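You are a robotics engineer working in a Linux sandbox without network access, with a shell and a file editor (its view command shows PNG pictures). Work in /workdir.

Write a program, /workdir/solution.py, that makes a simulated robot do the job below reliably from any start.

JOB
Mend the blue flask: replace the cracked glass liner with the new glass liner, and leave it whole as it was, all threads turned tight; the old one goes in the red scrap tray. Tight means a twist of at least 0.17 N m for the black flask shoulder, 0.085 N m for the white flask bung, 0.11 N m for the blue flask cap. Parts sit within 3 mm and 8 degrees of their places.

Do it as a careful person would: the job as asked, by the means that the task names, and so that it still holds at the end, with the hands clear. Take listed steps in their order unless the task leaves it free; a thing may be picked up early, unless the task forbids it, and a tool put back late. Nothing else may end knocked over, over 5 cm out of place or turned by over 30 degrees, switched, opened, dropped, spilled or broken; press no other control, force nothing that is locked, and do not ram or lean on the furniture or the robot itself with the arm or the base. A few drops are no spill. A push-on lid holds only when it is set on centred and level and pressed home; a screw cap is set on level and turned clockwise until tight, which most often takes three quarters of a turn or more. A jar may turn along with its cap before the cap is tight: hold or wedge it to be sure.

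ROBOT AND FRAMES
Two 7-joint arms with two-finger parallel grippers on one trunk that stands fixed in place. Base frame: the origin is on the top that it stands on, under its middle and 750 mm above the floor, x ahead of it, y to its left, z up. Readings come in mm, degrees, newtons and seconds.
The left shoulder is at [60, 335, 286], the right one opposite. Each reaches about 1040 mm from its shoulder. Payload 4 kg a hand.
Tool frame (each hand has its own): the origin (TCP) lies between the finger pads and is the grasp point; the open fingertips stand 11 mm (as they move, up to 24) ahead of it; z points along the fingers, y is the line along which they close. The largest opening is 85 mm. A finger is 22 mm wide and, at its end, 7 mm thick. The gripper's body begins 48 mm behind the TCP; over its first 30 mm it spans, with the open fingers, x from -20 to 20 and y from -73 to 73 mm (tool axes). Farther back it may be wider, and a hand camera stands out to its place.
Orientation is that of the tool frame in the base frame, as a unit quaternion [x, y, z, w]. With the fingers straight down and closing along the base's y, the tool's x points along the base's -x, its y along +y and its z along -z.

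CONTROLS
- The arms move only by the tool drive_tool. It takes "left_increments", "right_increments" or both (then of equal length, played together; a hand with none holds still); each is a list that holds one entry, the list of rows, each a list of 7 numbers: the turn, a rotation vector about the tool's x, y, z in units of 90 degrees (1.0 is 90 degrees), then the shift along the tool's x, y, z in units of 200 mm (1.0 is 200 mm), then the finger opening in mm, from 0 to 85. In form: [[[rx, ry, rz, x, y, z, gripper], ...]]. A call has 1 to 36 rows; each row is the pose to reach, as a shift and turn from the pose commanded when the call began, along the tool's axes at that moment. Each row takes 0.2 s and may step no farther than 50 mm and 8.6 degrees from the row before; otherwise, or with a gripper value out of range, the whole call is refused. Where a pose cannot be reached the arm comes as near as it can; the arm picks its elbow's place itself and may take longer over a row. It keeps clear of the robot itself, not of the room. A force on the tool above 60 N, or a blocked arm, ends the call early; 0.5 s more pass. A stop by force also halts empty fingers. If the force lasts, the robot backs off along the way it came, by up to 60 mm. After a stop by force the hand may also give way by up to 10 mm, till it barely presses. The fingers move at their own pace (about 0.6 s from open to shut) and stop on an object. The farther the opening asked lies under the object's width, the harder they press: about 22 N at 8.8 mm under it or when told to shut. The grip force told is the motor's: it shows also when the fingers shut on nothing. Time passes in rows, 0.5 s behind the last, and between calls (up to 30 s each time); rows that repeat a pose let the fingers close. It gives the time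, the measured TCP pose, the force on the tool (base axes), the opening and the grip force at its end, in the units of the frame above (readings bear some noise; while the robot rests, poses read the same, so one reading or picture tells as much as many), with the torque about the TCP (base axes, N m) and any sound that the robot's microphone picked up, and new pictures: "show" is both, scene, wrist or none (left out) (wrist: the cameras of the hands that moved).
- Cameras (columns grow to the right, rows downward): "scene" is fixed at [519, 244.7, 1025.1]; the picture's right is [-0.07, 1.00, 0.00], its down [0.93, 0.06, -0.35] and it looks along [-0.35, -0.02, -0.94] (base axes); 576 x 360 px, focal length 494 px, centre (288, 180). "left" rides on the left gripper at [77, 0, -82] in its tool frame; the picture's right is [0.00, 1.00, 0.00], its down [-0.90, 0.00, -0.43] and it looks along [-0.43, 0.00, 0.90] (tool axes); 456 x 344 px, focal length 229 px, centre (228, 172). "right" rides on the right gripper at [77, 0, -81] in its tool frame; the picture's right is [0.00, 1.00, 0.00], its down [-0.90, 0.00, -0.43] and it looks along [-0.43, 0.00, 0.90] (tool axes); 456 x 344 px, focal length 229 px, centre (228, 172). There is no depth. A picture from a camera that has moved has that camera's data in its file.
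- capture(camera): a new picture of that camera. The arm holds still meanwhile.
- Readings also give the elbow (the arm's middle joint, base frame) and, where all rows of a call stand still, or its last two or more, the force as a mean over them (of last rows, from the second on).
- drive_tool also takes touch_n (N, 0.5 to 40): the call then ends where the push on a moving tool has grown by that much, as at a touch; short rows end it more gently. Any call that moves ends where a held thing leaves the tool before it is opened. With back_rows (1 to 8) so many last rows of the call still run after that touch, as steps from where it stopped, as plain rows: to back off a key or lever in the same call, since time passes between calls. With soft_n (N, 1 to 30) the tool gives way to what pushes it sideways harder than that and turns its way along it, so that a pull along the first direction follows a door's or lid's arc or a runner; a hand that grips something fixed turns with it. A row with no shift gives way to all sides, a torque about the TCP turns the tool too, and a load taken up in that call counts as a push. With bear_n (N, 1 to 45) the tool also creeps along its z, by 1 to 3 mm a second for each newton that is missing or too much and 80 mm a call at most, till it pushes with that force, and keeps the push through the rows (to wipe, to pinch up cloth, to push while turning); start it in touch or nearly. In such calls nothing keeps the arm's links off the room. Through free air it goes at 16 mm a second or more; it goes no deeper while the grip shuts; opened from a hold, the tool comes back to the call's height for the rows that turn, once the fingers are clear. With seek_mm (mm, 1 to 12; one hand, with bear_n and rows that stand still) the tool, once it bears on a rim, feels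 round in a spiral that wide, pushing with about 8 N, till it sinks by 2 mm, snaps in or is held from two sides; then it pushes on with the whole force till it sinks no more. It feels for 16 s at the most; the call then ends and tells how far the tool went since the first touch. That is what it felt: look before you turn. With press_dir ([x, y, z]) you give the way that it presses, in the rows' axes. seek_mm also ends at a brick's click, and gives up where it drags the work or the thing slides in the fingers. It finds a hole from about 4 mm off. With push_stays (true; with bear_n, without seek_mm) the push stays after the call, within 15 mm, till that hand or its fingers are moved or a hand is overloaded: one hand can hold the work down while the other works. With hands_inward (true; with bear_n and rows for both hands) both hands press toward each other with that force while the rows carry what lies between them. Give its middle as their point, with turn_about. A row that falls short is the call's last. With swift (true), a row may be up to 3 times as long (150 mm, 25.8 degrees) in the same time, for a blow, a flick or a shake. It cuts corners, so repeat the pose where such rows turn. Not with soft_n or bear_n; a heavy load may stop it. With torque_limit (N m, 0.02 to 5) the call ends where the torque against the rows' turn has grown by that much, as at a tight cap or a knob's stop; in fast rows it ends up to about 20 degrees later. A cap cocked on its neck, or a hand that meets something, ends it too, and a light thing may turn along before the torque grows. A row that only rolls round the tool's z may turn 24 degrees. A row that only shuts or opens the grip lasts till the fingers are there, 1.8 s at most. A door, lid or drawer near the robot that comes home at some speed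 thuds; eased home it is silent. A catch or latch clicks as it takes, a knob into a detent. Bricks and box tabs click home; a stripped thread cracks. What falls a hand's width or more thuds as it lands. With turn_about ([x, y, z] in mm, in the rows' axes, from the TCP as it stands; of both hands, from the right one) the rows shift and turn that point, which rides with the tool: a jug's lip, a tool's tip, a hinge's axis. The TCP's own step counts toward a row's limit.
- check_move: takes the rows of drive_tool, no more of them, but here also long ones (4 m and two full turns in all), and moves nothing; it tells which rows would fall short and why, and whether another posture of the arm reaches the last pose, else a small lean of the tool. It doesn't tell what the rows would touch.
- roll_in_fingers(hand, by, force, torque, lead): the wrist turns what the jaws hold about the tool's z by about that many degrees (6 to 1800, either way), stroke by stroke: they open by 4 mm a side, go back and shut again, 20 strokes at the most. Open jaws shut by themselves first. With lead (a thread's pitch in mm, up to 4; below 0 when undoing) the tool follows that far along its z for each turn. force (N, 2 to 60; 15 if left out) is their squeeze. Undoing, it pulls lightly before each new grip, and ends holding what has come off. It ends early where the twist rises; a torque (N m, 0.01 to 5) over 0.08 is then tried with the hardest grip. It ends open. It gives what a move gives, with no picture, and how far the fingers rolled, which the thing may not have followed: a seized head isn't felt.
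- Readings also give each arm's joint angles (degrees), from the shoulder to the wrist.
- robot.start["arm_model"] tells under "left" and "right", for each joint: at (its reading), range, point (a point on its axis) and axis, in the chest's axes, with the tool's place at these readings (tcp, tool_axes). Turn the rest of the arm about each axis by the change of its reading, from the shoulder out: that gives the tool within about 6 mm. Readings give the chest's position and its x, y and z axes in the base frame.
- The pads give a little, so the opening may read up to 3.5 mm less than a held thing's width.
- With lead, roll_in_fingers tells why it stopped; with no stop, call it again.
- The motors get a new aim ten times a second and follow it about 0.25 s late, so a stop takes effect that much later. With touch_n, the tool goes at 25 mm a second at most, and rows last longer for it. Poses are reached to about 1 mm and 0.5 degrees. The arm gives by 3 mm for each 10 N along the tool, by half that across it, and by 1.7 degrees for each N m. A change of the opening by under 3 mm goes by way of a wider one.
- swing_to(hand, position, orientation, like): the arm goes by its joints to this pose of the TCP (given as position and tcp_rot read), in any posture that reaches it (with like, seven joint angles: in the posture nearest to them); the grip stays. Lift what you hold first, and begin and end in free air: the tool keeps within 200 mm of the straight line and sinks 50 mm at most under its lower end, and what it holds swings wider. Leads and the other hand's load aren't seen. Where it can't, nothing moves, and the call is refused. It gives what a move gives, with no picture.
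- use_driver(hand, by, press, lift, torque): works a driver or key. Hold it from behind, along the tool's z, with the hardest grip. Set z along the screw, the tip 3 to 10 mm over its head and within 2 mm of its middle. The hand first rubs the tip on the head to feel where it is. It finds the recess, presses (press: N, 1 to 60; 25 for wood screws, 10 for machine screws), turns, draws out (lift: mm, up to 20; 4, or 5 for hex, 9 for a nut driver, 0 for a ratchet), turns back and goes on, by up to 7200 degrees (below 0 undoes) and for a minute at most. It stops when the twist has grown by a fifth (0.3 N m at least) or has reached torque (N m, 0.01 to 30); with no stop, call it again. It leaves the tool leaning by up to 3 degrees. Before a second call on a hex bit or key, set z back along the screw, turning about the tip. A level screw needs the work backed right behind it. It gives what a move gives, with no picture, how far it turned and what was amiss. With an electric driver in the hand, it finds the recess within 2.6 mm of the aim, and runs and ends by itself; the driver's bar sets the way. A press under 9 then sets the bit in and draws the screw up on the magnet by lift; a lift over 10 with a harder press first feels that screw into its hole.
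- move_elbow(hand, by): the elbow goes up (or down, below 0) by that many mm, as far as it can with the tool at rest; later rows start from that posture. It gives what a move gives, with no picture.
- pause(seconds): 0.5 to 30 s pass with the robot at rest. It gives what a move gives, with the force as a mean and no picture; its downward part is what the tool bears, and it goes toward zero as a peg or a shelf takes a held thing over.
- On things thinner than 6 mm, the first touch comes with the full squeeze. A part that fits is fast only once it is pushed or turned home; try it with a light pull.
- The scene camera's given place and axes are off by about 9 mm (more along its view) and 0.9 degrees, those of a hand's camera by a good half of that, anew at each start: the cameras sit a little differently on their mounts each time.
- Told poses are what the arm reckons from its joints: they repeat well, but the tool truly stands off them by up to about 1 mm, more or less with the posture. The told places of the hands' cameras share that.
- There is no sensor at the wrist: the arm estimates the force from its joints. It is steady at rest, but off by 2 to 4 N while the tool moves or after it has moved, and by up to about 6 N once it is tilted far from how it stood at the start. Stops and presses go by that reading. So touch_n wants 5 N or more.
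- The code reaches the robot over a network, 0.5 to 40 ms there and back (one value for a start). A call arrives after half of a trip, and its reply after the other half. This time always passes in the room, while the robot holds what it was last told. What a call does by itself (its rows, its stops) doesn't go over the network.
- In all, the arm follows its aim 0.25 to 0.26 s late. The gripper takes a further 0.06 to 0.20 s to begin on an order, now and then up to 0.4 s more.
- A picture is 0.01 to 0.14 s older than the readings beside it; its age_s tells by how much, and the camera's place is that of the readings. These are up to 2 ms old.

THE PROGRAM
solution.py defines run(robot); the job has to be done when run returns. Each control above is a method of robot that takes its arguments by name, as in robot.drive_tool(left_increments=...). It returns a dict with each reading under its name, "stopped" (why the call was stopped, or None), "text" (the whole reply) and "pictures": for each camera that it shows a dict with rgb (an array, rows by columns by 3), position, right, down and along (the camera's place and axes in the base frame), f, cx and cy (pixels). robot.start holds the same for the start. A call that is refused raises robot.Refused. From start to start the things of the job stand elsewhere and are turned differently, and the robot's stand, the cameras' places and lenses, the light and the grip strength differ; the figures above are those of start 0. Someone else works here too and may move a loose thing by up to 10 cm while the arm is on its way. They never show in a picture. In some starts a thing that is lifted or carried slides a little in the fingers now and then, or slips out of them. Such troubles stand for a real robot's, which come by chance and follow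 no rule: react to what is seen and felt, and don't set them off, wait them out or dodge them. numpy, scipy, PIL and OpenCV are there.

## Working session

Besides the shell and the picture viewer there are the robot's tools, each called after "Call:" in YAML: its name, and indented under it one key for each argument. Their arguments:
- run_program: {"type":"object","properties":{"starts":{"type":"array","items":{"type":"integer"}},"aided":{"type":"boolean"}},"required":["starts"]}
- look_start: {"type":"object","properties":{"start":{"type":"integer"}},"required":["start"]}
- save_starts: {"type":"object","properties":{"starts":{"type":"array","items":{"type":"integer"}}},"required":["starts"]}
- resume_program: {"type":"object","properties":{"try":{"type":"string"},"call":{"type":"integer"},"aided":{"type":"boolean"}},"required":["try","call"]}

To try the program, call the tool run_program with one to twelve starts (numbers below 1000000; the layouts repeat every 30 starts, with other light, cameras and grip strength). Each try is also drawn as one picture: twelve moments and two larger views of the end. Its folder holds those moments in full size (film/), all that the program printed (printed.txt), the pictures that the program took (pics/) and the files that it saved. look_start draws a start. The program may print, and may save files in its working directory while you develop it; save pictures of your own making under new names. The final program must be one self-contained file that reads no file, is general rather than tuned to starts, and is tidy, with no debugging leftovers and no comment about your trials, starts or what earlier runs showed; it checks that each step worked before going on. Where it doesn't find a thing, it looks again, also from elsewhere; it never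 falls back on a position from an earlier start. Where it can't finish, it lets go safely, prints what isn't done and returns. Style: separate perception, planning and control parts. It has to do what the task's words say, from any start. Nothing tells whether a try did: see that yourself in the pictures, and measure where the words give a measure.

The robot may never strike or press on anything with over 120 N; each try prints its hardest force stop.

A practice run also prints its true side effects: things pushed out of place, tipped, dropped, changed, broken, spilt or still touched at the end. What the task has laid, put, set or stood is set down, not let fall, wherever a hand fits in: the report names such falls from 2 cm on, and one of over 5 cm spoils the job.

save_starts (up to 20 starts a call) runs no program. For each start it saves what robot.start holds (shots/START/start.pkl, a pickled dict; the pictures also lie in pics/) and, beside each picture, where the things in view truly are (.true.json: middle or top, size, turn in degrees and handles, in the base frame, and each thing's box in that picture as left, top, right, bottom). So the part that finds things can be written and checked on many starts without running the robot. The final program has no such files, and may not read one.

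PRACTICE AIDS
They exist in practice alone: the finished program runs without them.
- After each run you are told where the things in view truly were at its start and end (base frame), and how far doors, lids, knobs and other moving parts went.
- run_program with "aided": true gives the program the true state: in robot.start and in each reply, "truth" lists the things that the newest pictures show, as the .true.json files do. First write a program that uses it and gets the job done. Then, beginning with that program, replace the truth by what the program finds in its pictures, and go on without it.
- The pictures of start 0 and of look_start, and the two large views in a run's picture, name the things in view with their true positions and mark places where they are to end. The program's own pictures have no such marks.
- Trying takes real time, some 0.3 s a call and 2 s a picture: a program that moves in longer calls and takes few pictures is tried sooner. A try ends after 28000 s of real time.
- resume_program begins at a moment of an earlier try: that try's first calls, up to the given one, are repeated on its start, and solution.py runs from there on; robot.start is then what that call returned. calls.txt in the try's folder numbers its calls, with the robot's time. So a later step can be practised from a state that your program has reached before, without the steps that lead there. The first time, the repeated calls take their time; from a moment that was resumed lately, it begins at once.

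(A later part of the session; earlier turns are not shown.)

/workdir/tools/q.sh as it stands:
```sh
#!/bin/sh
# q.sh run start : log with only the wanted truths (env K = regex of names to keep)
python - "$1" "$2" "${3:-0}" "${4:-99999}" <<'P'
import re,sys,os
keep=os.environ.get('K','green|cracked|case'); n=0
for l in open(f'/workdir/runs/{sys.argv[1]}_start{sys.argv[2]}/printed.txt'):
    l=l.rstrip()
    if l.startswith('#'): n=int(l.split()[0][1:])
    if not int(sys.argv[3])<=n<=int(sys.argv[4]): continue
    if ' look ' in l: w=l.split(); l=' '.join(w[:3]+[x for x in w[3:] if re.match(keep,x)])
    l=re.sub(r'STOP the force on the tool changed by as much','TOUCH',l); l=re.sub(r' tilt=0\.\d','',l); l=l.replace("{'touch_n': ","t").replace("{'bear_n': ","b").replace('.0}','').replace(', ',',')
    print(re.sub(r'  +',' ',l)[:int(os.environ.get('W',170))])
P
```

Call:
run_program:
  starts: [0,13,22,8,5,17]
  aided: true

```text
start 0: the program crashed; ended at 93 s after 31 calls; force stops 0; side effects: none; picture: runs/059_start0/film.png
truly, at the start (base frame, mm): new glass liner middle [202.0, 464.0, 75.0], turned -29.0 degrees; black flask shoulder middle [175.0, 350.0, 146.0], turned 90.0 degrees; blue flask cap middle [175.0, 350.0, 171.0], turned 90.0 degrees; scrap tray top [153.0, 47.0, 4.0], turned 103.0 degrees
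truly, at the end (base frame, mm): new glass liner middle [202.0, 464.0, 75.0], turned -29.0 degrees; black flask shoulder middle [175.0, 350.0, 146.0], turned 90.0 degrees; blue flask cap middle [175.0, 350.0, 171.0], turned 90.0 degrees; scrap tray top [153.0, 47.0, 4.0], turned 103.0 degrees; blue flask case middle [175.0, 350.0, 69.0], turned 90.0 degrees; flask leaflet middle [-133.0, 287.0, 133.0], turned 79.0 degrees; red scrap tray middle [153.0, 47.0, 18.0], turned 103.0 degrees
truly, parts that move: brown mailer right outer wall turns from 90 (shut) to 0 (open) degrees: 0 at the start, 0 to 0 on the way, 0 at the end; brown mailer right inner wall turns from 90 (shut) to 0 (open) degrees: 0 at the start, 0 to 0 on the way, 0 at the end
 tray:[153,47,18]y103t0
#18 [57.5] l n=25  p=[258.3, 528.5, 449.9] yaw=-135 tilt=0.3 F=[-0.2, 1.4, 0.9] w=85.2  
#19 [65.1] r n=35  p=[175.2, 349.5, 329.4] yaw=-230 tilt=9.4 F=[0.5, -0.3, -1.9] w=85.2  
#20 look right new:[202,464,75]y-29t0 shoulder:[175,350,146]y90t0 cap:[175,350,171]y90t0 case:[175,350,69]y90t0 tray:[153,47,18]y103t0
#21 [69.9] r n=19  p=[174.8, 349.2, 330.3] yaw=-174 tilt=9.5 F=[-0.2, 1.4, -1.2] w=85.2  
#22 look right new:[202,464,75]y-29t0 shoulder:[175,350,146]y90t0 cap:[175,350,171]y90t0 case:[175,350,69]y90t0 tray:[153,47,18]y103t0
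#23 [75.0] r n=20  p=[174.7, 349.0, 330.3] yaw=-119 tilt=9.7 F=[-0.1, 0.4, -1.9] w=85.2  
#24 look right new:[202,464,75]y-29t0 shoulder:[175,350,146]y90t0 cap:[175,350,171]y90t0 case:[175,350,69]y90t0 tray:[153,47,18]y103t0
#25 [80.1] r n=20  p=[175.1, 348.6, 234.6] yaw=-130 tilt=1.9 F=[0.7, 1.4, -1.8] w=85.2  
#26 look right new:[202,464,75]y-29t0 shoulder:[175,350,146]y90t0 cap:[175,350,171]y90t0 case:[175,350,69]y90t0 tray:[153,47,18]y103t0
#27 [84.7] r n=19  p=[175.0, 348.9, 235.1] yaw=-175 tilt=1.8 F=[-0.5, 0.0, -1.8] w=85.2  
#28 look right new:[202,464,75]y-29t0 shoulder:[175,350,146]y90t0 cap:[175,350,171]y90t0 case:[175,350,69]y90t0 tray:[153,47,18]y103t0
#29 [89.3] r n=19  p=[175.5, 349.2, 234.7] yaw=-219 tilt=1.9 F=[-0.3, 0.8, -1.2] w=85.2  
#30 look right new:[202,464,75]y-29t0 shoulder:[175,350,146]y90t0 cap:[175,350,171]y90t0 case:[175,350,69]y90t0 tray:[153,47,18]y103t0
RESULT rest left [-4.4, -6.1, 35.3, 85.0, 3.7, 100.1, -4.7] [19.0, 332.7, 704.9] [ 39. 309. 706.]
Traceback (most recent call last):
  File "solution.py", line 1801, in run
    h.link.call('swing_to', hand=h.side, position=list(map(float, r.point)), orientation=list(map(float, Rotation.from_matrix(attitude(r.yaw)).as_quat())), like=[-45,-5,0,85,0,100,0])
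    ~~~~~~~~~~~^^^^^^^^^^^^^^^^^^^^^^^^^^^^^^^^^^^^^^^^^^^^^^^^^^^^^^^^^^^^^^^^^^^^^^^^^^^^^^^^^^^^^^^^^^^^^^^^^^^^^^^^^^^^^^^^^^^^^^^^^^^^^^^^^^^^^^^^^^^^^^^^^^^^^^^^^^^^^^^^^^^^^^^^
  File "solution.py", line 1697, in logged
    r = _call(self, name, **kw); _n[0] += 1
  File "solution.py", line 867, in call
    raise Failure(f"the robot refused {name}: {refusal}") from None
<run_path>.Failure: the robot refused swing_to: it found no way there; nothing moved

start 13: the program ran to its end; ended at 534 s after 256 calls; force stops 0; side effects: fl cup is still touched; picture: runs/059_start13/film.png
truly, at the start (base frame, mm): new glass liner middle [273.0, -43.0, 75.0], turned -178.0 degrees; black flask shoulder middle [175.0, -50.0, 146.0], turned -90.0 degrees; blue flask cap middle [175.0, -50.0, 171.0], turned -90.0 degrees; scrap tray top [249.0, 138.0, 4.0], turned -115.0 degrees; flask leaflet middle [485.0, 18.0, 133.0], turned -95.0 degrees; red scrap tray middle [249.0, 138.0, 18.0], turned -115.0 degrees; blue flask case middle [175.0, -50.0, 69.0], turned -90.0 degrees
truly, at the end (base frame, mm): new glass liner middle [273.0, -43.0, 75.0], turned -178.0 degrees; black flask shoulder middle [173.0, -51.0, 151.0], turned -130.0 degrees; blue flask cap middle [173.0, -51.0, 176.0], turned -130.0 degrees; cracked glass liner middle [173.0, -50.0, 91.0], turned -76.0 degrees; scrap tray top [249.0, 138.0, 4.0], turned -115.0 degrees; blue flask case middle [174.0, -50.0, 69.0], turned -76.0 degrees; red scrap tray middle [249.0, 138.0, 18.0], turned -115.0 degrees; flask leaflet middle [485.0, 18.0, 133.0], turned -95.0 degrees
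irst 179.9 [-0.5 -0.4]
#236 [484.1] l n=8  p=[173.4, -49.7, 215.1] yaw=-253 tilt=0.2 F=[0.0, -0.9, -1.8] w=58.8  
#237 [487.0] l n=12 {'touch_n': 6.0} p=[173.7, -49.8, 179.9] yaw=-253 tilt=0.2 F=[0.5, -1.3, -1.1] w=58.8  
RESULT first 179.9 [-0.3  0.5]
#238 [489.1] l n=8  p=[174.5, -50.5, 215.0] yaw=-253 tilt=0.2 F=[0.0, -0.9, -2.6] w=58.8  
#239 [492.1] l n=12 {'touch_n': 6.0} p=[174.5, -50.6, 179.9] yaw=-253 tilt=0.1 F=[-0.3, -0.8, -0.8] w=58.8  
RESULT first 179.9 [ 0.5 -0.3]
#240 [494.2] l n=8  p=[172.7, -50.8, 215.2] yaw=-253 tilt=0.2 F=[1.2, -0.5, -3.1] w=58.8  
#241 [497.5] l n=12 {'touch_n': 6.0} p=[173.4, -50.7, 179.8] yaw=-253 tilt=0.0 F=[1.3, -0.7, -0.6] w=58.8 STOP the force on the tool changed by as much 
RESULT first 179.8 [-0.6 -0.4]
#242 [499.6] l n=8  p=[174.0, -50.0, 215.1] yaw=-253 tilt=0.2 F=[-0.4, -0.4, -2.7] w=58.8  
#243 [502.9] l n=12 {'touch_n': 6.0} p=[174.1, -49.8, 179.4] yaw=-253 tilt=0.2 F=[0.4, -0.3, -0.7] w=58.8 STOP the force on the tool changed by as much 
RESULT first 179.4 [0.1 0.5]
#244 [505.0] l n=8  p=[172.9, -50.3, 215.4] yaw=-254 tilt=0.2 F=[0.0, -0.3, -3.7] w=58.8  
#245 [507.9] l n=12 {'touch_n': 6.0} p=[173.3, -50.3, 179.7] yaw=-254 tilt=0.1 F=[1.8, -1.6, -1.1] w=58.8  
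RESULT first 179.7 [-0.7 -0. ]
#246 [510.1] l n=8  p=[173.1, -49.8, 215.5] yaw=-254 tilt=0.2 F=[0.3, -0.8, -2.9] w=58.8  
#247 [513.0] l n=12 {'touch_n': 6.0} p=[173.6, -49.7, 179.7] yaw=-254 tilt=0.1 F=[0.2, 0.6, -2.6] w=58.8  
RESULT first 179.7 [-0.4  0.6]
#248 [515.1] l n=8  p=[173.0, -49.7, 215.1] yaw=-254 tilt=0.2 F=[0.7, -0.4, -2.5] w=58.8  
#249 [518.0] l n=12 {'touch_n': 6.0} p=[173.1, -50.1, 179.8] yaw=-254 tilt=0.2 F=[0.1, -1.5, -1.9] w=58.8  
RESULT first 179.8 [-0.9  0.2]
#250 [520.1] l n=8  p=[173.9, -49.8, 214.7] yaw=-254 tilt=0.1 F=[0.3, -1.1, -2.7] w=58.8  
#251 [523.1] l n=12 {'touch_n': 6.0} p=[174.3, -49.7, 179.7] yaw=-254 tilt=0.1 F=[-0.8, -0.8, -1.2] w=58.8  
RESULT first 179.7 [0.3 0.6]
#252 [525.2] l n=8  p=[173.4, -49.3, 215.2] yaw=-254 tilt=0.1 F=[-0.2, -0.5, -2.9] w=58.8  
#253 [528.1] l n=12 {'touch_n': 6.0} p=[173.5, -49.4, 179.8] yaw=-254 tilt=0.2 F=[0.0, 0.3, -2.7] w=58.8  
RESULT first 179.8 [-0.5  0.9]
#254 [530.2] l n=8  p=[172.8, -50.4, 215.9] yaw=-254 tilt=0.1 F=[-0.2, -0.4, -3.6] w=58.8  
#255 [531.1] l n=2  p=[172.9, -50.5, 214.5] yaw=-254 tilt=0.1 F=[0.3, 0.2, -3.3] w=58.8  
#256 [534.1] l n=12 {'touch_n': 6.0} p=[173.2, -51.1, 179.8] yaw=-254 tilt=0.2 F=[0.5, 0.1, 0.4] w=58.8  
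RESULT first 179.8 [-0.8 -0.8]

start 22: the program ran to its end; ended at 437 s after 267 calls; force stops 0; side effects: fl cup is still touched; picture: runs/059_start22/film.png
truly, at the start (base frame, mm): new glass liner middle [223.0, -239.0, 75.0], turned -40.0 degrees; black flask shoulder middle [175.0, -100.0, 146.0], turned -90.0 degrees; blue flask cap middle [175.0, -100.0, 171.0], turned -90.0 degrees; scrap tray top [215.0, 142.0, 4.0], turned -63.0 degrees; flask leaflet middle [481.0, -115.0, 133.0], turned -81.0 degrees; blue flask case middle [175.0, -100.0, 69.0], turned -90.0 degrees
truly, at the end (base frame, mm): new glass liner middle [223.0, -239.0, 75.0], turned -40.0 degrees; black flask shoulder middle [175.0, -101.0, 151.0], turned -143.0 degrees; blue flask cap middle [175.0, -101.0, 176.0], turned -128.0 degrees; scrap tray top [215.0, 142.0, 4.0], turned -63.0 degrees; blue flask case middle [175.0, -101.0, 69.0], turned -61.0 degrees; red scrap tray middle [215.0, 142.0, 18.0], turned -63.0 degrees; flask leaflet middle [481.0, -115.0, 133.0], turned -81.0 degrees; address label middle [205.0, 430.0, 75.0], turned -90.0 degrees; label feeder middle [246.0, 430.0, 38.0], turned -90.0 degrees
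 0.6, -0.4] w=58.9  
RESULT   arm [13. 17.] [-0.3 -2.5 14.9]
#247 [413.8] r n=2  p=[174.8, -101.9, 184.2] yaw=-117 tilt=0.3 F=[-0.1, 1.3, 0.8] w=58.9  
#248 [414.8] r n=2  p=[176.1, -102.0, 184.9] yaw=-117 tilt=0.4 F=[0.5, 0.0, 0.9] w=58.9  
#249 [415.9] r n=2 {'touch_n': 6.0} p=[175.7, -101.6, 183.0] yaw=-117 tilt=0.2 F=[0.1, 0.8, 0.9] w=58.9 STOP the force on the tool changed by as much 
RESULT   guided 2 183.0 [ 0.7 -0.1]
#250 [418.0] r n=8  p=[175.7, -101.9, 214.9] yaw=-117 tilt=0.2 F=[-0.3, 1.2, -0.7] w=58.9  
#251 [420.8] r n=12 {'touch_n': 6.0} p=[175.8, -101.6, 187.7] yaw=-116 tilt=0.4 F=[-0.2, 0.2, 0.1] w=58.9 STOP the force on the tool changed by as much 
RESULT first 187.7 [ 0.8 -0.1]
#252 [421.7] r n=1  p=[175.9, -101.5, 187.7] yaw=-116 tilt=0.4 F=[-0.3, -0.1, 0.6] w=69.9  
#253 [423.4] r n=1  p=[175.7, -101.4, 187.7] yaw=-116 tilt=0.4 F=[-0.9, 1.0, -0.1] w=58.9  
#254 [424.3] r n=2  p=[176.3, -100.4, 187.7] yaw=-117 tilt=0.1 F=[-1.7, -0.2, 7.0] w=58.9  
#255 [425.2] r n=2 {'touch_n': 6.0} p=[176.0, -101.5, 187.3] yaw=-116 tilt=0.3 F=[0.5, 1.5, 0.1] w=58.9 STOP the force on the tool changed by as much 
RESULT   reopen 0 187.3 [ 1. -0.]
#256 [426.2] r n=1  p=[176.1, -101.5, 187.3] yaw=-117 tilt=0.3 F=[0.9, -0.1, 1.0] w=69.9  
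#257 [427.8] r n=1  p=[175.5, -101.5, 188.3] yaw=-117 tilt=0.1 F=[0.5, 1.1, 0.1] w=58.9  
#258 [428.7] r n=2  p=[175.7, -101.0, 188.1] yaw=-117 tilt=0.3 F=[-0.4, -0.4, 6.3] w=58.9  
#259 [429.6] r n=2 {'touch_n': 6.0} p=[175.5, -101.0, 188.1] yaw=-117 tilt=0.1 F=[-0.2, 1.2, 0.6] w=58.9 STOP the force on the tool changed by as much 
RESULT   reopen 1 188.1 [0.5 0.5]
#260 [430.5] r n=1  p=[175.8, -101.3, 188.0] yaw=-117 tilt=0.1 F=[0.3, 1.0, -1.0] w=69.9  
#261 [431.6] r n=1  p=[175.7, -101.1, 188.0] yaw=-117 tilt=0.2 F=[-0.6, 1.4, -0.4] w=58.9  
#262 [432.5] r n=2  p=[175.7, -101.2, 187.9] yaw=-117 tilt=0.1 F=[-2.0, 2.4, 6.8] w=58.9  
#263 [433.4] r n=2 {'touch_n': 6.0} p=[176.0, -100.8, 187.6] yaw=-116 tilt=0.2 F=[-0.9, 0.3, 0.4] w=58.9 STOP the force on the tool changed by as much 
RESULT   reopen 2 187.6 [1.  0.7]
#264 [434.4] r n=2  p=[175.8, -101.2, 187.5] yaw=-116 tilt=0.4 F=[-0.3, 1.5, 6.3] w=58.9  
#265 [435.3] r n=2  p=[175.7, -100.6, 187.2] yaw=-117 tilt=0.0 F=[-0.8, -0.1, 11.5] w=58.9  
#266 [436.2] r n=2  p=[175.6, -100.9, 185.2] yaw=-116 tilt=0.3 F=[-0.6, 0.8, 13.8] w=58.9  
#267 [437.1] r n=2 {'touch_n': 6.0} p=[175.4, -101.2, 178.9] yaw=-116 tilt=0.3 F=[-0.2, 0.5, 13.4] w=58.9  
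RESULT   hop 0 178.9 [0.4 0.3]

start 8: the program crashed; ended at 332 s after 163 calls; force stops 0; side effects: fl shoulder is still touched; fl cup is still touched; picture: runs/059_start8/film.png
truly, at the start (base frame, mm): new glass liner middle [58.0, 685.0, 75.0], turned 60.0 degrees; black flask shoulder middle [175.0, 650.0, 146.0], turned 90.0 degrees; blue flask cap middle [175.0, 650.0, 171.0], turned 90.0 degrees; scrap tray top [270.0, 355.0, 4.0], turned 115.0 degrees; address label middle [144.0, 120.0, 75.0], turned 90.0 degrees; brown mailer right inner wall middle [233.0, -19.0, 2.0], turned to 0.0 degrees (shut 90.0, open 0.0); brown mailer right front ear middle [329.0, -107.0, 2.0], turned to -0.0 degrees (shut 90.0, open 0.0); brown mailer right wall top middle [233.0, -57.0, 2.0], turned to 0.0 degrees (shut 90.0, open 0.0); brown mailer right outer wall middle [233.0, -96.0, 2.0], turned to 0.0 degrees (shut 90.0, open 0.0); label feeder middle [104.0, 120.0, 38.0], turned 90.0 degrees; blue flask case middle [175.0, 650.0, 69.0], turned 90.0 degrees; brown mailer front wall middle [330.0, -230.0, 2.0], turned to 0.0 degrees (shut 90.0, open 0.0); flask leaflet middle [-104.0, 533.0, 133.0], turned 89.0 degrees; brown mailer right back ear middle [137.0, -107.0, 2.0], turned to 0.0 degrees (shut 90.0, open 0.0); brown mailer middle [233.0, -230.0, 2.0], turned 90.0 degrees
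truly, at the end (base frame, mm): new glass liner middle [58.0, 685.0, 75.0], turned 60.0 degrees; black flask shoulder middle [175.0, 651.0, 151.0], turned 25.0 degrees; blue flask cap middle [175.0, 651.0, 176.0], turned 25.0 degrees; scrap tray top [270.0, 355.0, 4.0], turned 115.0 degrees; blue flask case middle [176.0, 650.0, 69.0], turned 123.0 degrees; flask leaflet middle [-104.0, 533.0, 133.0], turned 89.0 degrees; red scrap tray middle [270.0, 355.0, 18.0], turned 115.0 degrees; red stopper box middle [215.0, -570.0, 14.0], turned 174.0 degrees
truly, parts that move: brown mailer right inner wall turns from 90 (shut) to 0 (open) degrees: 0 at the start, 0 to 0 on the way, 0 at the end; brown mailer right front ear turns from 90 (shut) to 0 (open) degrees: -0 at the start, -0 to -0 on the way, -0 at the end; brown mailer right wall top turns from 90 (shut) to 0 (open) degrees: 0 at the start, 0 to 0 on the way, 0 at the end; brown mailer right outer wall turns from 90 (shut) to 0 (open) degrees: 0 at the start, 0 to 0 on the way, 0 at the end; brown mailer front wall turns from 90 (shut) to 0 (open) degrees: 0 at the start, 0 to 0 on the way, 0 at the end; brown mailer right back ear turns from 90 (shut) to 0 (open) degrees: 0 at the start, 0 to 0 on the way, 0 at the end; brown mailer left outer wall turns from 90 (shut) to 0 (open) degrees: 0 at the start, 0 to 0 on the way, 0 at the end; brown mailer left inner wall turns from 90 (shut) to 0 (open) degrees: 0 at the start, 0 to 0 on the way, 0 at the end
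1, 650.1, 160.7] yaw=-50 tilt=0.2 F=[0.4, 0.2, 5.8] w=67.6  
#143 [292.5] l n=1  p=[176.2, 650.1, 160.8] yaw=-50 tilt=0.3 F=[-0.9, 0.6, 0.6] w=80.8  
#144 [295.0] l n=8  p=[175.3, 649.8, 165.7] yaw=-170 tilt=0.3 F=[-1.9, 1.8, 2.0] w=80.8  
#145 [295.9] l n=2  p=[176.5, 649.1, 162.1] yaw=-170 tilt=0.4 F=[-1.4, 2.1, 1.5] w=80.8  
#146 [296.8] l n=2  p=[175.5, 649.1, 161.3] yaw=-170 tilt=0.4 F=[-0.6, 2.0, 1.8] w=80.8  
#147 [298.4] l n=1  p=[175.5, 649.4, 161.4] yaw=-170 tilt=0.4 F=[-0.7, 1.4, 2.6] w=66.8  
#148 [302.0] l n=11 {'bear_n': 7.0} p=[176.0, 650.6, 161.3] yaw=-50 tilt=0.6 F=[-0.1, 2.0, 9.0] w=66.8  
#149 [303.5] l n=1  p=[175.9, 650.6, 161.4] yaw=-50 tilt=0.6 F=[-0.9, 1.6, 1.4] w=80.0  
#150 [306.0] l n=8  p=[175.1, 649.4, 166.4] yaw=-170 tilt=0.3 F=[-0.6, 2.3, 0.7] w=80.0  
#151 [306.9] l n=2  p=[175.9, 649.0, 162.7] yaw=-170 tilt=0.2 F=[-0.7, 1.3, 2.1] w=80.0  
#152 [308.5] l n=1  p=[176.0, 649.5, 163.3] yaw=-170 tilt=0.1 F=[-1.3, 2.0, 2.8] w=64.9  
#153 [312.2] l n=11 {'bear_n': 7.0} p=[176.5, 649.7, 163.2] yaw=-50 tilt=0.3 F=[-0.4, 1.2, 6.0] w=64.5  
#154 [313.5] l n=1  p=[176.5, 649.5, 163.3] yaw=-49 tilt=0.3 F=[-0.4, 2.0, 1.6] w=80.0  
#155 [315.9] l n=8  p=[175.3, 649.3, 168.5] yaw=-170 tilt=0.4 F=[-1.3, 2.3, 0.6] w=80.0  
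#156 [316.9] l n=2  p=[175.6, 648.9, 164.0] yaw=-170 tilt=0.3 F=[-0.2, 1.2, 2.3] w=80.0  
#157 [318.5] l n=1  p=[175.6, 648.9, 164.1] yaw=-170 tilt=0.3 F=[-0.3, 0.9, 2.9] w=62.8  
#158 [322.1] l n=11 {'bear_n': 7.0} p=[176.6, 649.7, 164.3] yaw=-50 tilt=0.1 F=[-1.8, 0.7, 6.1] w=62.4  
#159 [323.4] l n=1  p=[176.6, 649.7, 164.3] yaw=-50 tilt=0.1 F=[-1.6, 1.3, 1.1] w=80.8  
#160 [325.8] l n=8  p=[175.8, 649.6, 169.6] yaw=-170 tilt=0.1 F=[-0.7, 1.3, 1.0] w=80.8  
#161 [326.7] l n=2  p=[175.2, 649.0, 164.9] yaw=-170 tilt=0.1 F=[0.0, 2.1, 2.5] w=80.8  
#162 [328.3] l n=1  p=[175.2, 649.1, 165.1] yaw=-170 tilt=0.3 F=[-0.4, 1.9, 2.5] w=61.9  
#163 [332.0] l n=11 {'bear_n': 7.0} p=[176.4, 649.9, 165.4] yaw=-50 tilt=0.3 F=[1.8, 1.2, 5.6] w=61.9  
Traceback (most recent call last):
  File "solution.py", line 1807, in run
    job.unscrew(hand)
    ~~~~~~~~~~~^^^^^^
  File "solution.py", line 1473, in unscrew
    raise Failure("the shoulder does not come unscrewed")
<run_path>.Failure: the shoulder does not come unscrewed

start 5: the program ran to its end; ended at 594 s after 260 calls; force stops 0; side effects: fl cup is still touched; picture: runs/059_start5/film.png
truly, at the start (base frame, mm): new glass liner middle [279.0, -484.0, 75.0], turned -165.0 degrees; black flask shoulder middle [175.0, -200.0, 146.0], turned -90.0 degrees; blue flask cap middle [175.0, -200.0, 171.0], turned -90.0 degrees; flask leaflet middle [478.0, -88.0, 133.0], turned -104.0 degrees
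truly, at the end (base frame, mm): new glass liner middle [279.0, -484.0, 75.0], turned -165.0 degrees; black flask shoulder middle [175.0, -201.0, 151.0], turned -125.0 degrees; blue flask cap middle [175.0, -201.0, 176.0], turned -125.0 degrees; cracked glass liner middle [175.0, -200.0, 91.0], turned -81.0 degrees; blue flask case middle [175.0, -200.0, 69.0], turned -80.0 degrees; flask leaflet middle [478.0, -88.0, 133.0], turned -104.0 degrees; red scrap tray middle [177.0, 97.0, 18.0], turned -80.0 degrees
touch_n': 6.0} p=[175.4, -201.0, 180.0] yaw=-258 tilt=0.3 F=[0.3, 0.6, -2.7] w=60.1  
RESULT first 180.0 [ 0.1 -0.7]
#240 [547.0] l n=8  p=[175.1, -199.9, 215.4] yaw=-258 tilt=0.2 F=[0.5, 1.1, -3.5] w=60.1  
#241 [549.9] l n=12 {'touch_n': 6.0} p=[174.5, -200.2, 179.9] yaw=-258 tilt=0.3 F=[0.3, 0.9, -0.9] w=60.1  
RESULT first 179.9 [-0.8  0.1]
#242 [552.0] l n=8  p=[175.4, -200.6, 214.5] yaw=-258 tilt=0.2 F=[-0.6, 1.2, -2.2] w=60.1  
#243 [554.9] l n=12 {'touch_n': 6.0} p=[175.6, -201.2, 179.9] yaw=-258 tilt=0.3 F=[0.5, 1.4, -1.1] w=60.1  
RESULT first 179.9 [ 0.3 -0.9]
#244 [557.0] l n=8  p=[175.5, -199.9, 214.7] yaw=-258 tilt=0.3 F=[0.2, 1.7, -4.0] w=60.1  
#245 [557.9] l n=2  p=[176.8, -200.3, 214.7] yaw=-258 tilt=0.3 F=[-0.4, 1.6, -3.6] w=60.1  
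#246 [558.8] l n=2  p=[176.0, -200.7, 215.9] yaw=-257 tilt=0.3 F=[-0.3, 0.6, -4.9] w=60.1  
#247 [561.7] l n=12 {'touch_n': 6.0} p=[175.9, -200.3, 180.1] yaw=-257 tilt=0.3 F=[0.2, 0.5, -2.7] w=60.1  
RESULT first 180.1 [0.6 0. ]
#248 [563.8] l n=8  p=[174.7, -200.5, 215.7] yaw=-257 tilt=0.3 F=[0.6, 1.0, -3.0] w=60.1  
#249 [566.8] l n=12 {'touch_n': 6.0} p=[174.2, -200.4, 180.3] yaw=-257 tilt=0.3 F=[-1.1, 0.8, -2.1] w=60.1  
RESULT first 180.3 [-1.1 -0.1]
#250 [568.9] l n=8  p=[174.5, -200.5, 180.2] yaw=-258 tilt=0.5 F=[0.9, 0.9, -1.4] w=60.1  
RESULT   twist 0 180.2 [-0.8 -0.2]
#251 [571.2] l n=9  p=[174.9, -199.9, 215.3] yaw=-258 tilt=0.4 F=[0.6, 0.7, -3.4] w=60.1  
#252 [574.1] l n=12 {'touch_n': 6.0} p=[175.3, -199.7, 180.1] yaw=-258 tilt=0.4 F=[0.7, 1.0, -2.2] w=60.1  
RESULT first 180.1 [0.  0.6]
#253 [576.2] l n=8  p=[174.2, -200.6, 215.6] yaw=-258 tilt=0.3 F=[-0.5, 0.6, -3.8] w=60.1  
#254 [579.1] l n=12 {'touch_n': 6.0} p=[175.2, -200.4, 180.1] yaw=-258 tilt=0.4 F=[-0.8, 0.1, -3.0] w=60.1  
RESULT first 180.1 [-0.1 -0.1]
#255 [581.2] l n=8  p=[174.2, -200.6, 215.3] yaw=-258 tilt=0.4 F=[0.1, 1.3, -3.2] w=60.1  
#256 [584.1] l n=12 {'touch_n': 6.0} p=[175.0, -199.9, 179.9] yaw=-258 tilt=0.3 F=[-0.5, 1.1, -0.9] w=60.1  
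RESULT first 179.9 [-0.3  0.4]
#257 [586.2] l n=8  p=[176.5, -200.1, 215.2] yaw=-258 tilt=0.4 F=[-0.1, 0.4, -3.5] w=60.1  
#258 [589.1] l n=12 {'touch_n': 6.0} p=[175.7, -200.2, 179.9] yaw=-258 tilt=0.4 F=[-0.5, 1.9, -2.2] w=60.1  
RESULT first 179.9 [0.4 0.1]
#259 [591.2] l n=8  p=[174.1, -200.0, 215.4] yaw=-258 tilt=0.3 F=[-0.6, 1.6, -2.9] w=60.1  
#260 [594.1] l n=12 {'touch_n': 6.0} p=[174.5, -199.9, 179.9] yaw=-258 tilt=0.4 F=[-0.9, 0.9, -3.0] w=60.1  
RESULT first 179.9 [-0.8  0.4]

start 17: the program crashed; ended at 90 s after 30 calls; force stops 0; side effects: none; picture: runs/059_start17/film.png
truly, at the start (base frame, mm): new glass liner middle [308.0, 428.0, 75.0], turned -46.0 degrees; black flask shoulder middle [175.0, 350.0, 146.0], turned 90.0 degrees; blue flask cap middle [175.0, 350.0, 171.0], turned 90.0 degrees; scrap tray top [227.0, 129.0, 4.0], turned 59.0 degrees; red scrap tray middle [227.0, 129.0, 18.0], turned 59.0 degrees; blue flask case middle [175.0, 350.0, 69.0], turned 90.0 degrees; address label middle [144.0, -180.0, 75.0], turned 90.0 degrees; label feeder middle [104.0, -180.0, 38.0], turned 90.0 degrees
truly, at the end (base frame, mm): new glass liner middle [308.0, 428.0, 75.0], turned -46.0 degrees; black flask shoulder middle [175.0, 350.0, 146.0], turned 90.0 degrees; blue flask cap middle [175.0, 350.0, 171.0], turned 90.0 degrees; scrap tray top [227.0, 129.0, 4.0], turned 59.0 degrees; blue flask case middle [175.0, 350.0, 69.0], turned 90.0 degrees; red scrap tray middle [227.0, 129.0, 18.0], turned 59.0 degrees; flask leaflet middle [-131.0, 444.0, 133.0], turned 91.0 degrees
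truly, parts that move: brown mailer right front ear turns from 90 (shut) to 0 (open) degrees: -0 at the start, -0 to -0 on the way, -0 at the end; brown mailer right outer wall turns from 90 (shut) to 0 (open) degrees: 0 at the start, 0 to 0 on the way, 0 at the end; brown mailer right inner wall turns from 90 (shut) to 0 (open) degrees: 0 at the start, 0 to 0 on the way, 0 at the end
t0 tray:[227,129,18]y59t0
#17 [55.0] l n=25  p=[258.5, 528.0, 449.9] yaw=-135 tilt=0.1 F=[-1.0, -1.0, -2.2] w=85.1  
#18 [62.6] r n=35  p=[175.7, 349.3, 329.9] yaw=-230 tilt=9.4 F=[0.1, 1.8, -1.2] w=85.1  
#19 look right new:[308,428,75]y-46t0 shoulder:[175,350,146]y90t0 cap:[175,350,171]y90t0 case:[175,350,69]y90t0 tray:[227,129,18]y59t0
#20 [67.4] r n=19  p=[175.8, 349.1, 330.1] yaw=-175 tilt=9.8 F=[1.7, 3.9, -0.9] w=85.1  
#21 look right new:[308,428,75]y-46t0 shoulder:[175,350,146]y90t0 cap:[175,350,171]y90t0 case:[175,350,69]y90t0 tray:[227,129,18]y59t0
#22 [72.4] r n=20  p=[176.1, 349.0, 330.4] yaw=-119 tilt=9.4 F=[0.5, 0.5, -2.0] w=85.1  
#23 look right new:[308,428,75]y-46t0 shoulder:[175,350,146]y90t0 cap:[175,350,171]y90t0 case:[175,350,69]y90t0 tray:[227,129,18]y59t0
#24 [77.5] r n=20  p=[176.1, 348.9, 235.5] yaw=-120 tilt=1.9 F=[1.0, 0.6, -1.8] w=85.1  
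#25 look right new:[308,428,75]y-46t0 shoulder:[175,350,146]y90t0 cap:[175,350,171]y90t0 case:[175,350,69]y90t0 tray:[227,129,18]y59t0
#26 [82.1] r n=19  p=[176.4, 349.0, 236.0] yaw=-169 tilt=1.9 F=[0.8, -0.2, -2.4] w=85.1  
#27 look right new:[308,428,75]y-46t0 shoulder:[175,350,146]y90t0 cap:[175,350,171]y90t0 case:[175,350,69]y90t0 tray:[227,129,18]y59t0
#28 [86.7] r n=19  p=[175.6, 349.1, 235.1] yaw=-220 tilt=2.3 F=[1.3, 0.5, -1.6] w=85.1  
#29 look right new:[308,428,75]y-46t0 shoulder:[175,350,146]y90t0 cap:[175,350,171]y90t0 case:[175,350,69]y90t0 tray:[227,129,18]y59t0
RESULT rest left [-15.3, -5.4, 26.4, 84.9, 2.3, 99.9, -2.7] [22.9, 325.9, 705.0] [ 39. 309. 705.]
Traceback (most recent call last):
  File "solution.py", line 1801, in run
    h.link.call('swing_to', hand=h.side, position=list(map(float, r.point)), orientation=list(map(float, Rotation.from_matrix(attitude(r.yaw)).as_quat())), like=[-45,-5,0,85,0,100,0])
    ~~~~~~~~~~~^^^^^^^^^^^^^^^^^^^^^^^^^^^^^^^^^^^^^^^^^^^^^^^^^^^^^^^^^^^^^^^^^^^^^^^^^^^^^^^^^^^^^^^^^^^^^^^^^^^^^^^^^^^^^^^^^^^^^^^^^^^^^^^^^^^^^^^^^^^^^^^^^^^^^^^^^^^^^^^^^^^^^^^^
  File "solution.py", line 1697, in logged
    r = _call(self, name, **kw); _n[0] += 1
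  File "solution.py", line 867, in call
    raise Failure(f"the robot refused {name}: {refusal}") from None
<run_path>.Failure: the robot refused swing_to: it found no way there; nothing moved
```

```bash
cd /workdir; for s in 13 22 5 8; do echo == $s; grep "RESULT\|DBG" runs/059_start$s/printed.txt | cut -c1-130 | awk '/RESULT first/{printf "%s ", $3; next}{print}' | head -90; echo; done
```

```text
== 13
RESULT rest left [-72.9, -3.6, -25.0, 83.3, -1.3, 100.2, 2.7] [46.0, 304.0, 706.0] [ 39. 309. 705.]
RESULT rest left [-44.8, -4.0, 0.2, 84.1, 0.2, 100.1, 0.1] [35.0, 313.1, 706.0] [257.5 527.7 450.2]
RESULT rest right [-144.0, 9.7, -110.6, 82.9, 9.1, 100.3, -10.3] [-1.0, -357.1, 701.9] [  39. -309.  705.]
RESULT rest right [-49.7, -3.8, -4.3, 83.9, -0.1, 100.1, 0.3] [38.0, -312.0, 706.1] [ 258.5 -527.8  450.1]
DBG ledge 164.4 164.4
DBG ledge 170.1 164.4
RESULT lifted case:[174,-51,69]t0
179.1 182.5 RESULT   arm [  1. -17.] [1.4 0.9 7.8]
RESULT   guided 0 179.3 [-0.9 -0.3]
178.9 179.0 193.7 RESULT   reopen 0 188.8 [ 0.4 -1.7]
RESULT   reopen 1 189.1 [ 0.2 -1.3]
RESULT   reopen 2 189.5 [ 0.  -0.6]
RESULT   hop 0 180.7 [-1.2 -0.4]
RESULT   hop 1 181.0 [-1.5 -0.3]
RESULT   hop 2 181.1 [-1.4 -0.8]
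RESULT   twist 0 181.2 [-0.6 -0.4]
RESULT   twist 1 181.5 [-1.3 -1. ]
RESULT   twist 2 181.4 [-1.2 -0.5]
RESULT   arm [-39. -72.] [ 2.9 -0.4  1.8]
RESULT   guided 0 181.2 [-1.  -0.9]
RESULT   arm [21. 36.] [0.4 0.9 3.3]
RESULT   guided 1 181.0 [-0.2 -0.7]
RESULT   arm [ 2. 36.] [-0.3 -1.1  4.2]
RESULT   guided 2 181.0 [-0.4 -0.2]
181.3 RESULT   reopen 0 181.3 [0.4 0.5]
RESULT   reopen 1 179.8 [0.6 0.3]
179.7 179.7 179.9 179.7 179.7 179.6 179.7 179.7 179.7 179.7 179.6 179.7 179.7 179.5 179.7 179.7 179.7 179.8 179.9 179.8 179.7 179.9 179.8 179.8 179.9 179.9 179.7 179.8 179.7 179.8 179.6 179.9 179.9 179.9 179.8 179.4 179.7 179.7 179.8 179.7 179.8 179.8 
== 22
RESULT rest left [-20.3, -5.0, 22.2, 84.8, 1.7, 99.9, -2.1] [25.9, 324.0, 704.9] [ 39. 309. 706.]
RESULT rest left [-42.7, -4.0, 2.4, 84.1, 0.0, 100.1, 0.3] [35.1, 313.9, 705.8] [258.1 527.8 450.6]
RESULT rest right [36.9, -16.3, 59.9, 85.8, 14.2, 101.9, -20.1] [-25.0, -404.0, 691.2] [  39. -309.  706.]
RESULT rest right [-41.4, -4.2, 3.3, 84.3, 0.4, 99.8, -0.2] [33.0, -314.2, 704.9] [ 258.  -527.9  450.3]
DBG ledge 164.9 164.9
DBG ledge 170.0 164.9
RESULT lifted case:[175,-101,69]t0
179.8 179.4 179.0 179.3 179.5 179.4 179.7 180.0 181.7 RESULT   reopen 0 181.8 [ 0.  -0.3]
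RESULT   reopen 1 182.1 [ 1.5 -0.2]
RESULT   reopen 2 182.1 [ 0.2 -0. ]
RESULT   hop 0 182.4 [1.2 0.4]
RESULT   hop 1 182.0 [0.5 0.3]
RESULT   hop 2 182.2 [1.2 0.2]
RESULT   twist 0 181.9 [1.2 0.3]
RESULT   twist 1 181.8 [1.2 0.1]
RESULT   twist 2 181.4 [1.4 0.4]
RESULT   arm [24.  1.] [-3.5 -1.3 12. ]
RESULT   guided 0 181.8 [ 1.1 -0.1]
RESULT   arm [23. -2.] [-2.9 -0.9 12.1]
RESULT   guided 1 181.6 [2.  0.3]
RESULT   arm [-29.   9.] [-2.7  1.4  8.2]
RESULT   guided 2 181.8 [1.2 0.1]
181.6 RESULT   reopen 0 181.8 [-0.3  0.7]
RESULT   reopen 1 181.7 [-0.2  0.3]
RESULT   reopen 2 181.9 [-0.9  0.6]
RESULT   hop 0 181.8 [0.  0.5]
RESULT   hop 1 181.8 [-0.9  1.4]
RESULT   hop 2 181.8 [-1.5  1.3]
RESULT   twist 0 181.0 [-0.2  0.7]
RESULT   twist 1 181.1 [-0.3  0.9]
RESULT   twist 2 181.1 [-0.1  0.7]
RESULT   arm [61.  7.] [-2.3 -0.6  5.9]
RESULT   guided 0 181.4 [0.1 0.4]
RESULT   arm [ -3. -22.] [ 0.1 -1.1  7.8]
RESULT   guided 1 181.4 [0.  0.3]
RESULT   arm [5. 9.] [-1.9 -0.9  8.7]
RESULT   guided 2 181.1 [0.2 0.7]
186.1 RESULT   reopen 0 185.9 [ 0.4 -0.3]
RESULT   reopen 1 186.1 [ 0.5 -0.7]
RESULT   reopen 2 185.7 [ 0.3 -0.8]
RESULT   hop 0 185.5 [ 0.2 -0.4]
RESULT   hop 1 185.4 [ 0.1 -1.1]
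RESULT   hop 2 185.0 [ 0.8 -0.1]
RESULT   twist 0 183.0 [ 0.7 -0. ]
RESULT   twist 1 183.0 [ 0.9 -0.1]
RESULT   twist 2 183.0 [ 1. -0.]
RESULT   arm [  9. -18.] [-1.4  0.5  9.6]
RESULT   guided 0 183.1 [ 0.8 -0.9]
RESULT   arm [-24.  21.] [-1.6 -1.  12.4]
RESULT   guided 1 182.9 [ 0.6 -0.8]
RESULT   arm [13. 17.] [-0.3 -2.5 14.9]
RESULT   guided 2 183.0 [ 0.7 -0.1]
187.7 RESULT   reopen 0 187.3 [ 1. -0.]
RESULT   reopen 1 188.1 [0.5 0.5]
RESULT   reopen 2 187.6 [1.  0.7]
RESULT   hop 0 178.9 [0.4 0.3]

== 5
RESULT rest left [-18.5, -5.1, 23.6, 84.7, 2.0, 99.9, -2.5] [25.0, 324.9, 704.8] [ 39. 309. 706.]
RESULT rest left [-37.1, -4.4, 7.3, 84.4, 0.5, 99.9, -0.4] [32.0, 315.1, 705.1] [257.8 527.3 450.1]
RESULT rest right [37.4, -16.0, 60.5, 85.5, 14.2, 102.3, -19.7] [-22.8, -403.9, 692.0] [  39. -309.  706.]
RESULT rest right [-38.3, -4.3, 5.9, 84.4, 0.8, 99.8, -0.8] [32.0, -315.0, 705.0] [ 257.9 -528.2  450. ]
DBG ledge 164.3 164.3
DBG ledge 169.6 164.3
RESULT lifted case:[175,-201,69]t0
178.6 181.8 RESULT   hop 0 181.8 [-1.3 -0.3]
RESULT   hop 1 181.7 [-0.8 -1.2]
RESULT   hop 2 182.1 [-1.1 -0.4]
RESULT   twist 0 178.6 [-0.4 -0.4]
179.7 179.2 179.6 179.2 179.6 178.9 182.1 RESULT   arm [34.  6.] [-0.8  0.5  6.2]
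RESULT   guided 0 179.2 [0.  0.2]
179.1 179.0 181.6 RESULT   reopen 0 179.7 [-0.5  0.5]
179.8 179.8 179.7 179.9 179.9 180.0 179.8 179.9 180.1 180.1 180.1 180.4 RESULT   hop 0 179.8 [ 0.4 -0.8]
179.8 180.0 179.9 179.8 180.1 179.8 179.9 180.0 179.9 179.9 179.9 179.8 179.9 179.9 179.7 179.8 180.0 179.9 180.1 179.8 179.8 179.8 179.9 180.0 179.9 180.1 180.1 180.0 179.8 180.0 180.2 180.1 179.8 180.0 179.9 179.9 180.1 180.3 RESULT   twist 0 180.2 [-0.8 -0.2]
180.1 180.1 179.9 179.9 179.9 
== 8
RESULT rest left [-65.2, -3.8, -18.0, 83.7, -1.1, 99.9, 2.0] [42.0, 305.1, 706.0] [ 39. 309. 706.]
RESULT rest left [-48.1, -4.0, -2.6, 84.1, -0.1, 99.9, 0.4] [36.0, 311.0, 706.1] [258.2 527.6 450.2]
RESULT rest right [2.0, -6.9, 40.3, 85.1, 4.7, 100.1, -6.1] [13.9, -337.9, 703.9] [  39. -309.  706.]
RESULT rest right [-42.1, -4.0, 2.6, 84.1, 0.4, 100.1, -0.2] [34.9, -315.0, 706.0] [ 258.3 -528.2  450.1]
DBG ledge 165.0 165.0
DBG ledge 167.8 165.0
DBG ledge 168.1 165.0
DBG ledge 165.0 165.0
```

```bash
cd /workdir && for s in 0 13 22 8 5 17; do r=059_start$s; echo $r $(stat -c '%y' runs/$r/solution.py | cut -c12-19) $(stat -c '%y' runs/$r/printed.txt | cut -c12-19) $(tail -1 runs/$r/calls.txt); done; K='shoulder|case|cap' W=200 tools/q.sh 059 8 16 125 | grep -v " n=1 \| n=2 \| n=8 "
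```

```text
059_start0 07:37:45 07:39:35 30 89.3 s capture
059_start13 07:37:13 08:00:10 256 534.1 s drive_tool
059_start22 07:37:44 07:53:40 267 437.1 s drive_tool
059_start8 07:37:14 07:50:22 163 332.0 s drive_tool
059_start5 07:37:13 08:02:15 260 594.1 s drive_tool
059_start17 07:37:14 07:39:13 29 86.7 s capture
#16 look left shoulder:[175,650,146]y90t0 cap:[175,650,171]y90t0 case:[175,650,69]y90t0
#17 [57.3] l n=27 p=[258.1,527.6,450.2] yaw=-135 F=[-1.8,3.0,1.3] w=85.3
RESULT rest left [-65.2,-3.8,-18.0,83.7,-1.1,99.9,2.0] [42.0,305.1,706.0] [ 39. 309. 706.]
#18 [59.2] swingl n=0 {'position': [257.8898987322333,527.8898987322333,450.0],'orientation': [0.9238795325112867,0.3826834323650899,0.0,0.0],'like': [-45,-5,0,85,0,100,0]} p=[258.2,527.6,450.2] yaw=-
RESULT rest left [-48.1,-4.0,-2.6,84.1,-0.1,99.9,0.4] [36.0,311.0,706.1] [258.2 527.6 450.2]
RESULT rest right [2.0,-6.9,40.3,85.1,4.7,100.1,-6.1] [13.9,-337.9,703.9] [ 39. -309. 706.]
#19 [62.0] swingr n=0 {'position': [257.8898987322333,-528.0898987322333,450.0],'orientation': [0.9238795325112867,-0.3826834323650897,0.0,0.0],'like': [-45,-5,0,85,0,100,0]} p=[258.3,-528.2,450.1] ya
RESULT rest right [-42.1,-4.0,2.6,84.1,0.4,100.1,-0.2] [34.9,-315.0,706.0] [ 258.3 -528.2 450.1]
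#21 [67.2] l n=19 p=[175.4,648.7,234.1] yaw=-170 F=[-0.3,0.1,2.8] w=80.4
#28 [76.1] l n=7 b40 p=[176.2,651.2,165.0] yaw=-170 F=[-2.7,-5.6,40.6] w=58.8
DBG ledge 165.0 165.0
#30 [80.9] l n=7 b3 p=[176.1,650.4,166.5] yaw=-80 F=[-0.9,3.9,5.6] w=58.8
#32 [84.0] l n=6 p=[175.3,649.9,172.5] yaw=-170 F=[0.4,1.6,1.5] w=80.4
#36 [91.1] l n=11 b7 p=[176.5,650.1,161.6] yaw=-50 F=[-2.4,1.7,7.7] w=63.2
#38 [94.6] l n=7 p=[175.7,650.1,166.6] yaw=-169 F=[-0.3,1.3,2.1] w=80.4
#41 [100.7] l n=11 b7 p=[175.9,649.3,163.4] yaw=-50 F=[0.1,1.9,5.7] w=61.5
#43 [104.5] l n=7 p=[175.3,649.5,168.7] yaw=-170 F=[-0.6,2.0,0.8] w=80.0
#47 [111.3] l n=11 b7 p=[176.4,650.2,163.7] yaw=-50 F=[0.2,-0.9,6.4] w=62.4
#49 [115.0] l n=7 p=[175.4,649.5,169.5] yaw=-170 F=[-1.1,-0.2,0.9] w=80.8
#52 [120.9] l n=11 b7 p=[176.5,650.1,164.5] yaw=-50 F=[-0.3,-0.9,7.0] w=63.2
#57 [131.0] l n=11 b7 p=[176.2,649.2,165.2] yaw=-50 F=[-2.5,0.7,7.8] w=61.1
#59 [135.0] l n=7 p=[175.6,649.5,172.2] yaw=-170 F=[-1.6,2.2,2.8] w=80.8
#62 [139.4] l n=7 b40 p=[177.0,649.7,167.8] yaw=-170 F=[-4.4,-0.8,38.4] w=60.9
DBG ledge 167.8 165.0
#63 [141.3] l n=7 b3 p=[175.8,649.3,168.4] yaw=-170 F=[0.4,1.0,2.4] w=60.5
#68 [149.4] l n=11 b7 p=[175.9,649.4,160.5] yaw=-49 F=[-0.8,1.1,6.9] w=68.0
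#73 [159.3] l n=11 b7 p=[176.0,649.8,161.4] yaw=-50 F=[-0.8,1.0,5.8] w=66.8
#78 [169.4] l n=11 b7 p=[176.5,650.1,162.7] yaw=-50 F=[0.3,1.9,5.3] w=64.5
#83 [179.3] l n=11 b7 p=[176.6,650.5,162.8] yaw=-49 F=[0.2,-0.3,6.1] w=64.9
#88 [189.3] l n=11 b7 p=[176.2,649.9,163.9] yaw=-50 F=[-0.3,2.3,5.9] w=63.6
#90 [193.2] l n=7 p=[174.8,649.4,169.3] yaw=-170 F=[-1.3,1.7,0.6] w=80.4
#94 [200.2] l n=11 b7 p=[176.3,650.3,165.1] yaw=-50 F=[-2.4,0.2,5.9] w=61.1
#96 [204.0] l n=7 p=[175.9,649.6,170.5] yaw=-170 F=[-1.8,1.4,1.1] w=79.6
#99 [208.2] l n=7 b40 p=[176.4,650.2,168.1] yaw=-170 F=[-4.7,-4.2,39.2] w=60.5
DBG ledge 168.1 165.0
#100 [210.1] l n=7 b3 p=[175.8,649.3,168.7] yaw=-170 F=[-0.5,1.5,3.1] w=60.5
#105 [218.2] l n=11 b7 p=[175.9,648.9,160.3] yaw=-50 F=[0.8,2.1,6.3] w=68.0
#107 [222.1] l n=7 p=[175.9,649.5,166.9] yaw=-170 F=[-1.5,0.5,1.1] w=80.0
#110 [228.0] l n=11 b7 p=[175.6,649.4,160.0] yaw=-50 F=[-1.8,1.1,8.4] w=68.0
#112 [231.8] l n=7 p=[175.2,649.0,165.5] yaw=-170 F=[-2.4,0.5,0.5] w=80.4
#115 [237.9] l n=11 b7 p=[176.6,650.0,161.7] yaw=-50 F=[-2.6,-0.3,8.1] w=66.4
#120 [248.0] l n=11 b7 p=[176.2,649.8,163.3] yaw=-50 F=[-1.0,-0.5,6.2] w=63.6
#125 [257.9] l n=11 b7 p=[177.0,649.8,164.2] yaw=-50 F=[0.1,0.8,6.2] w=63.2
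```

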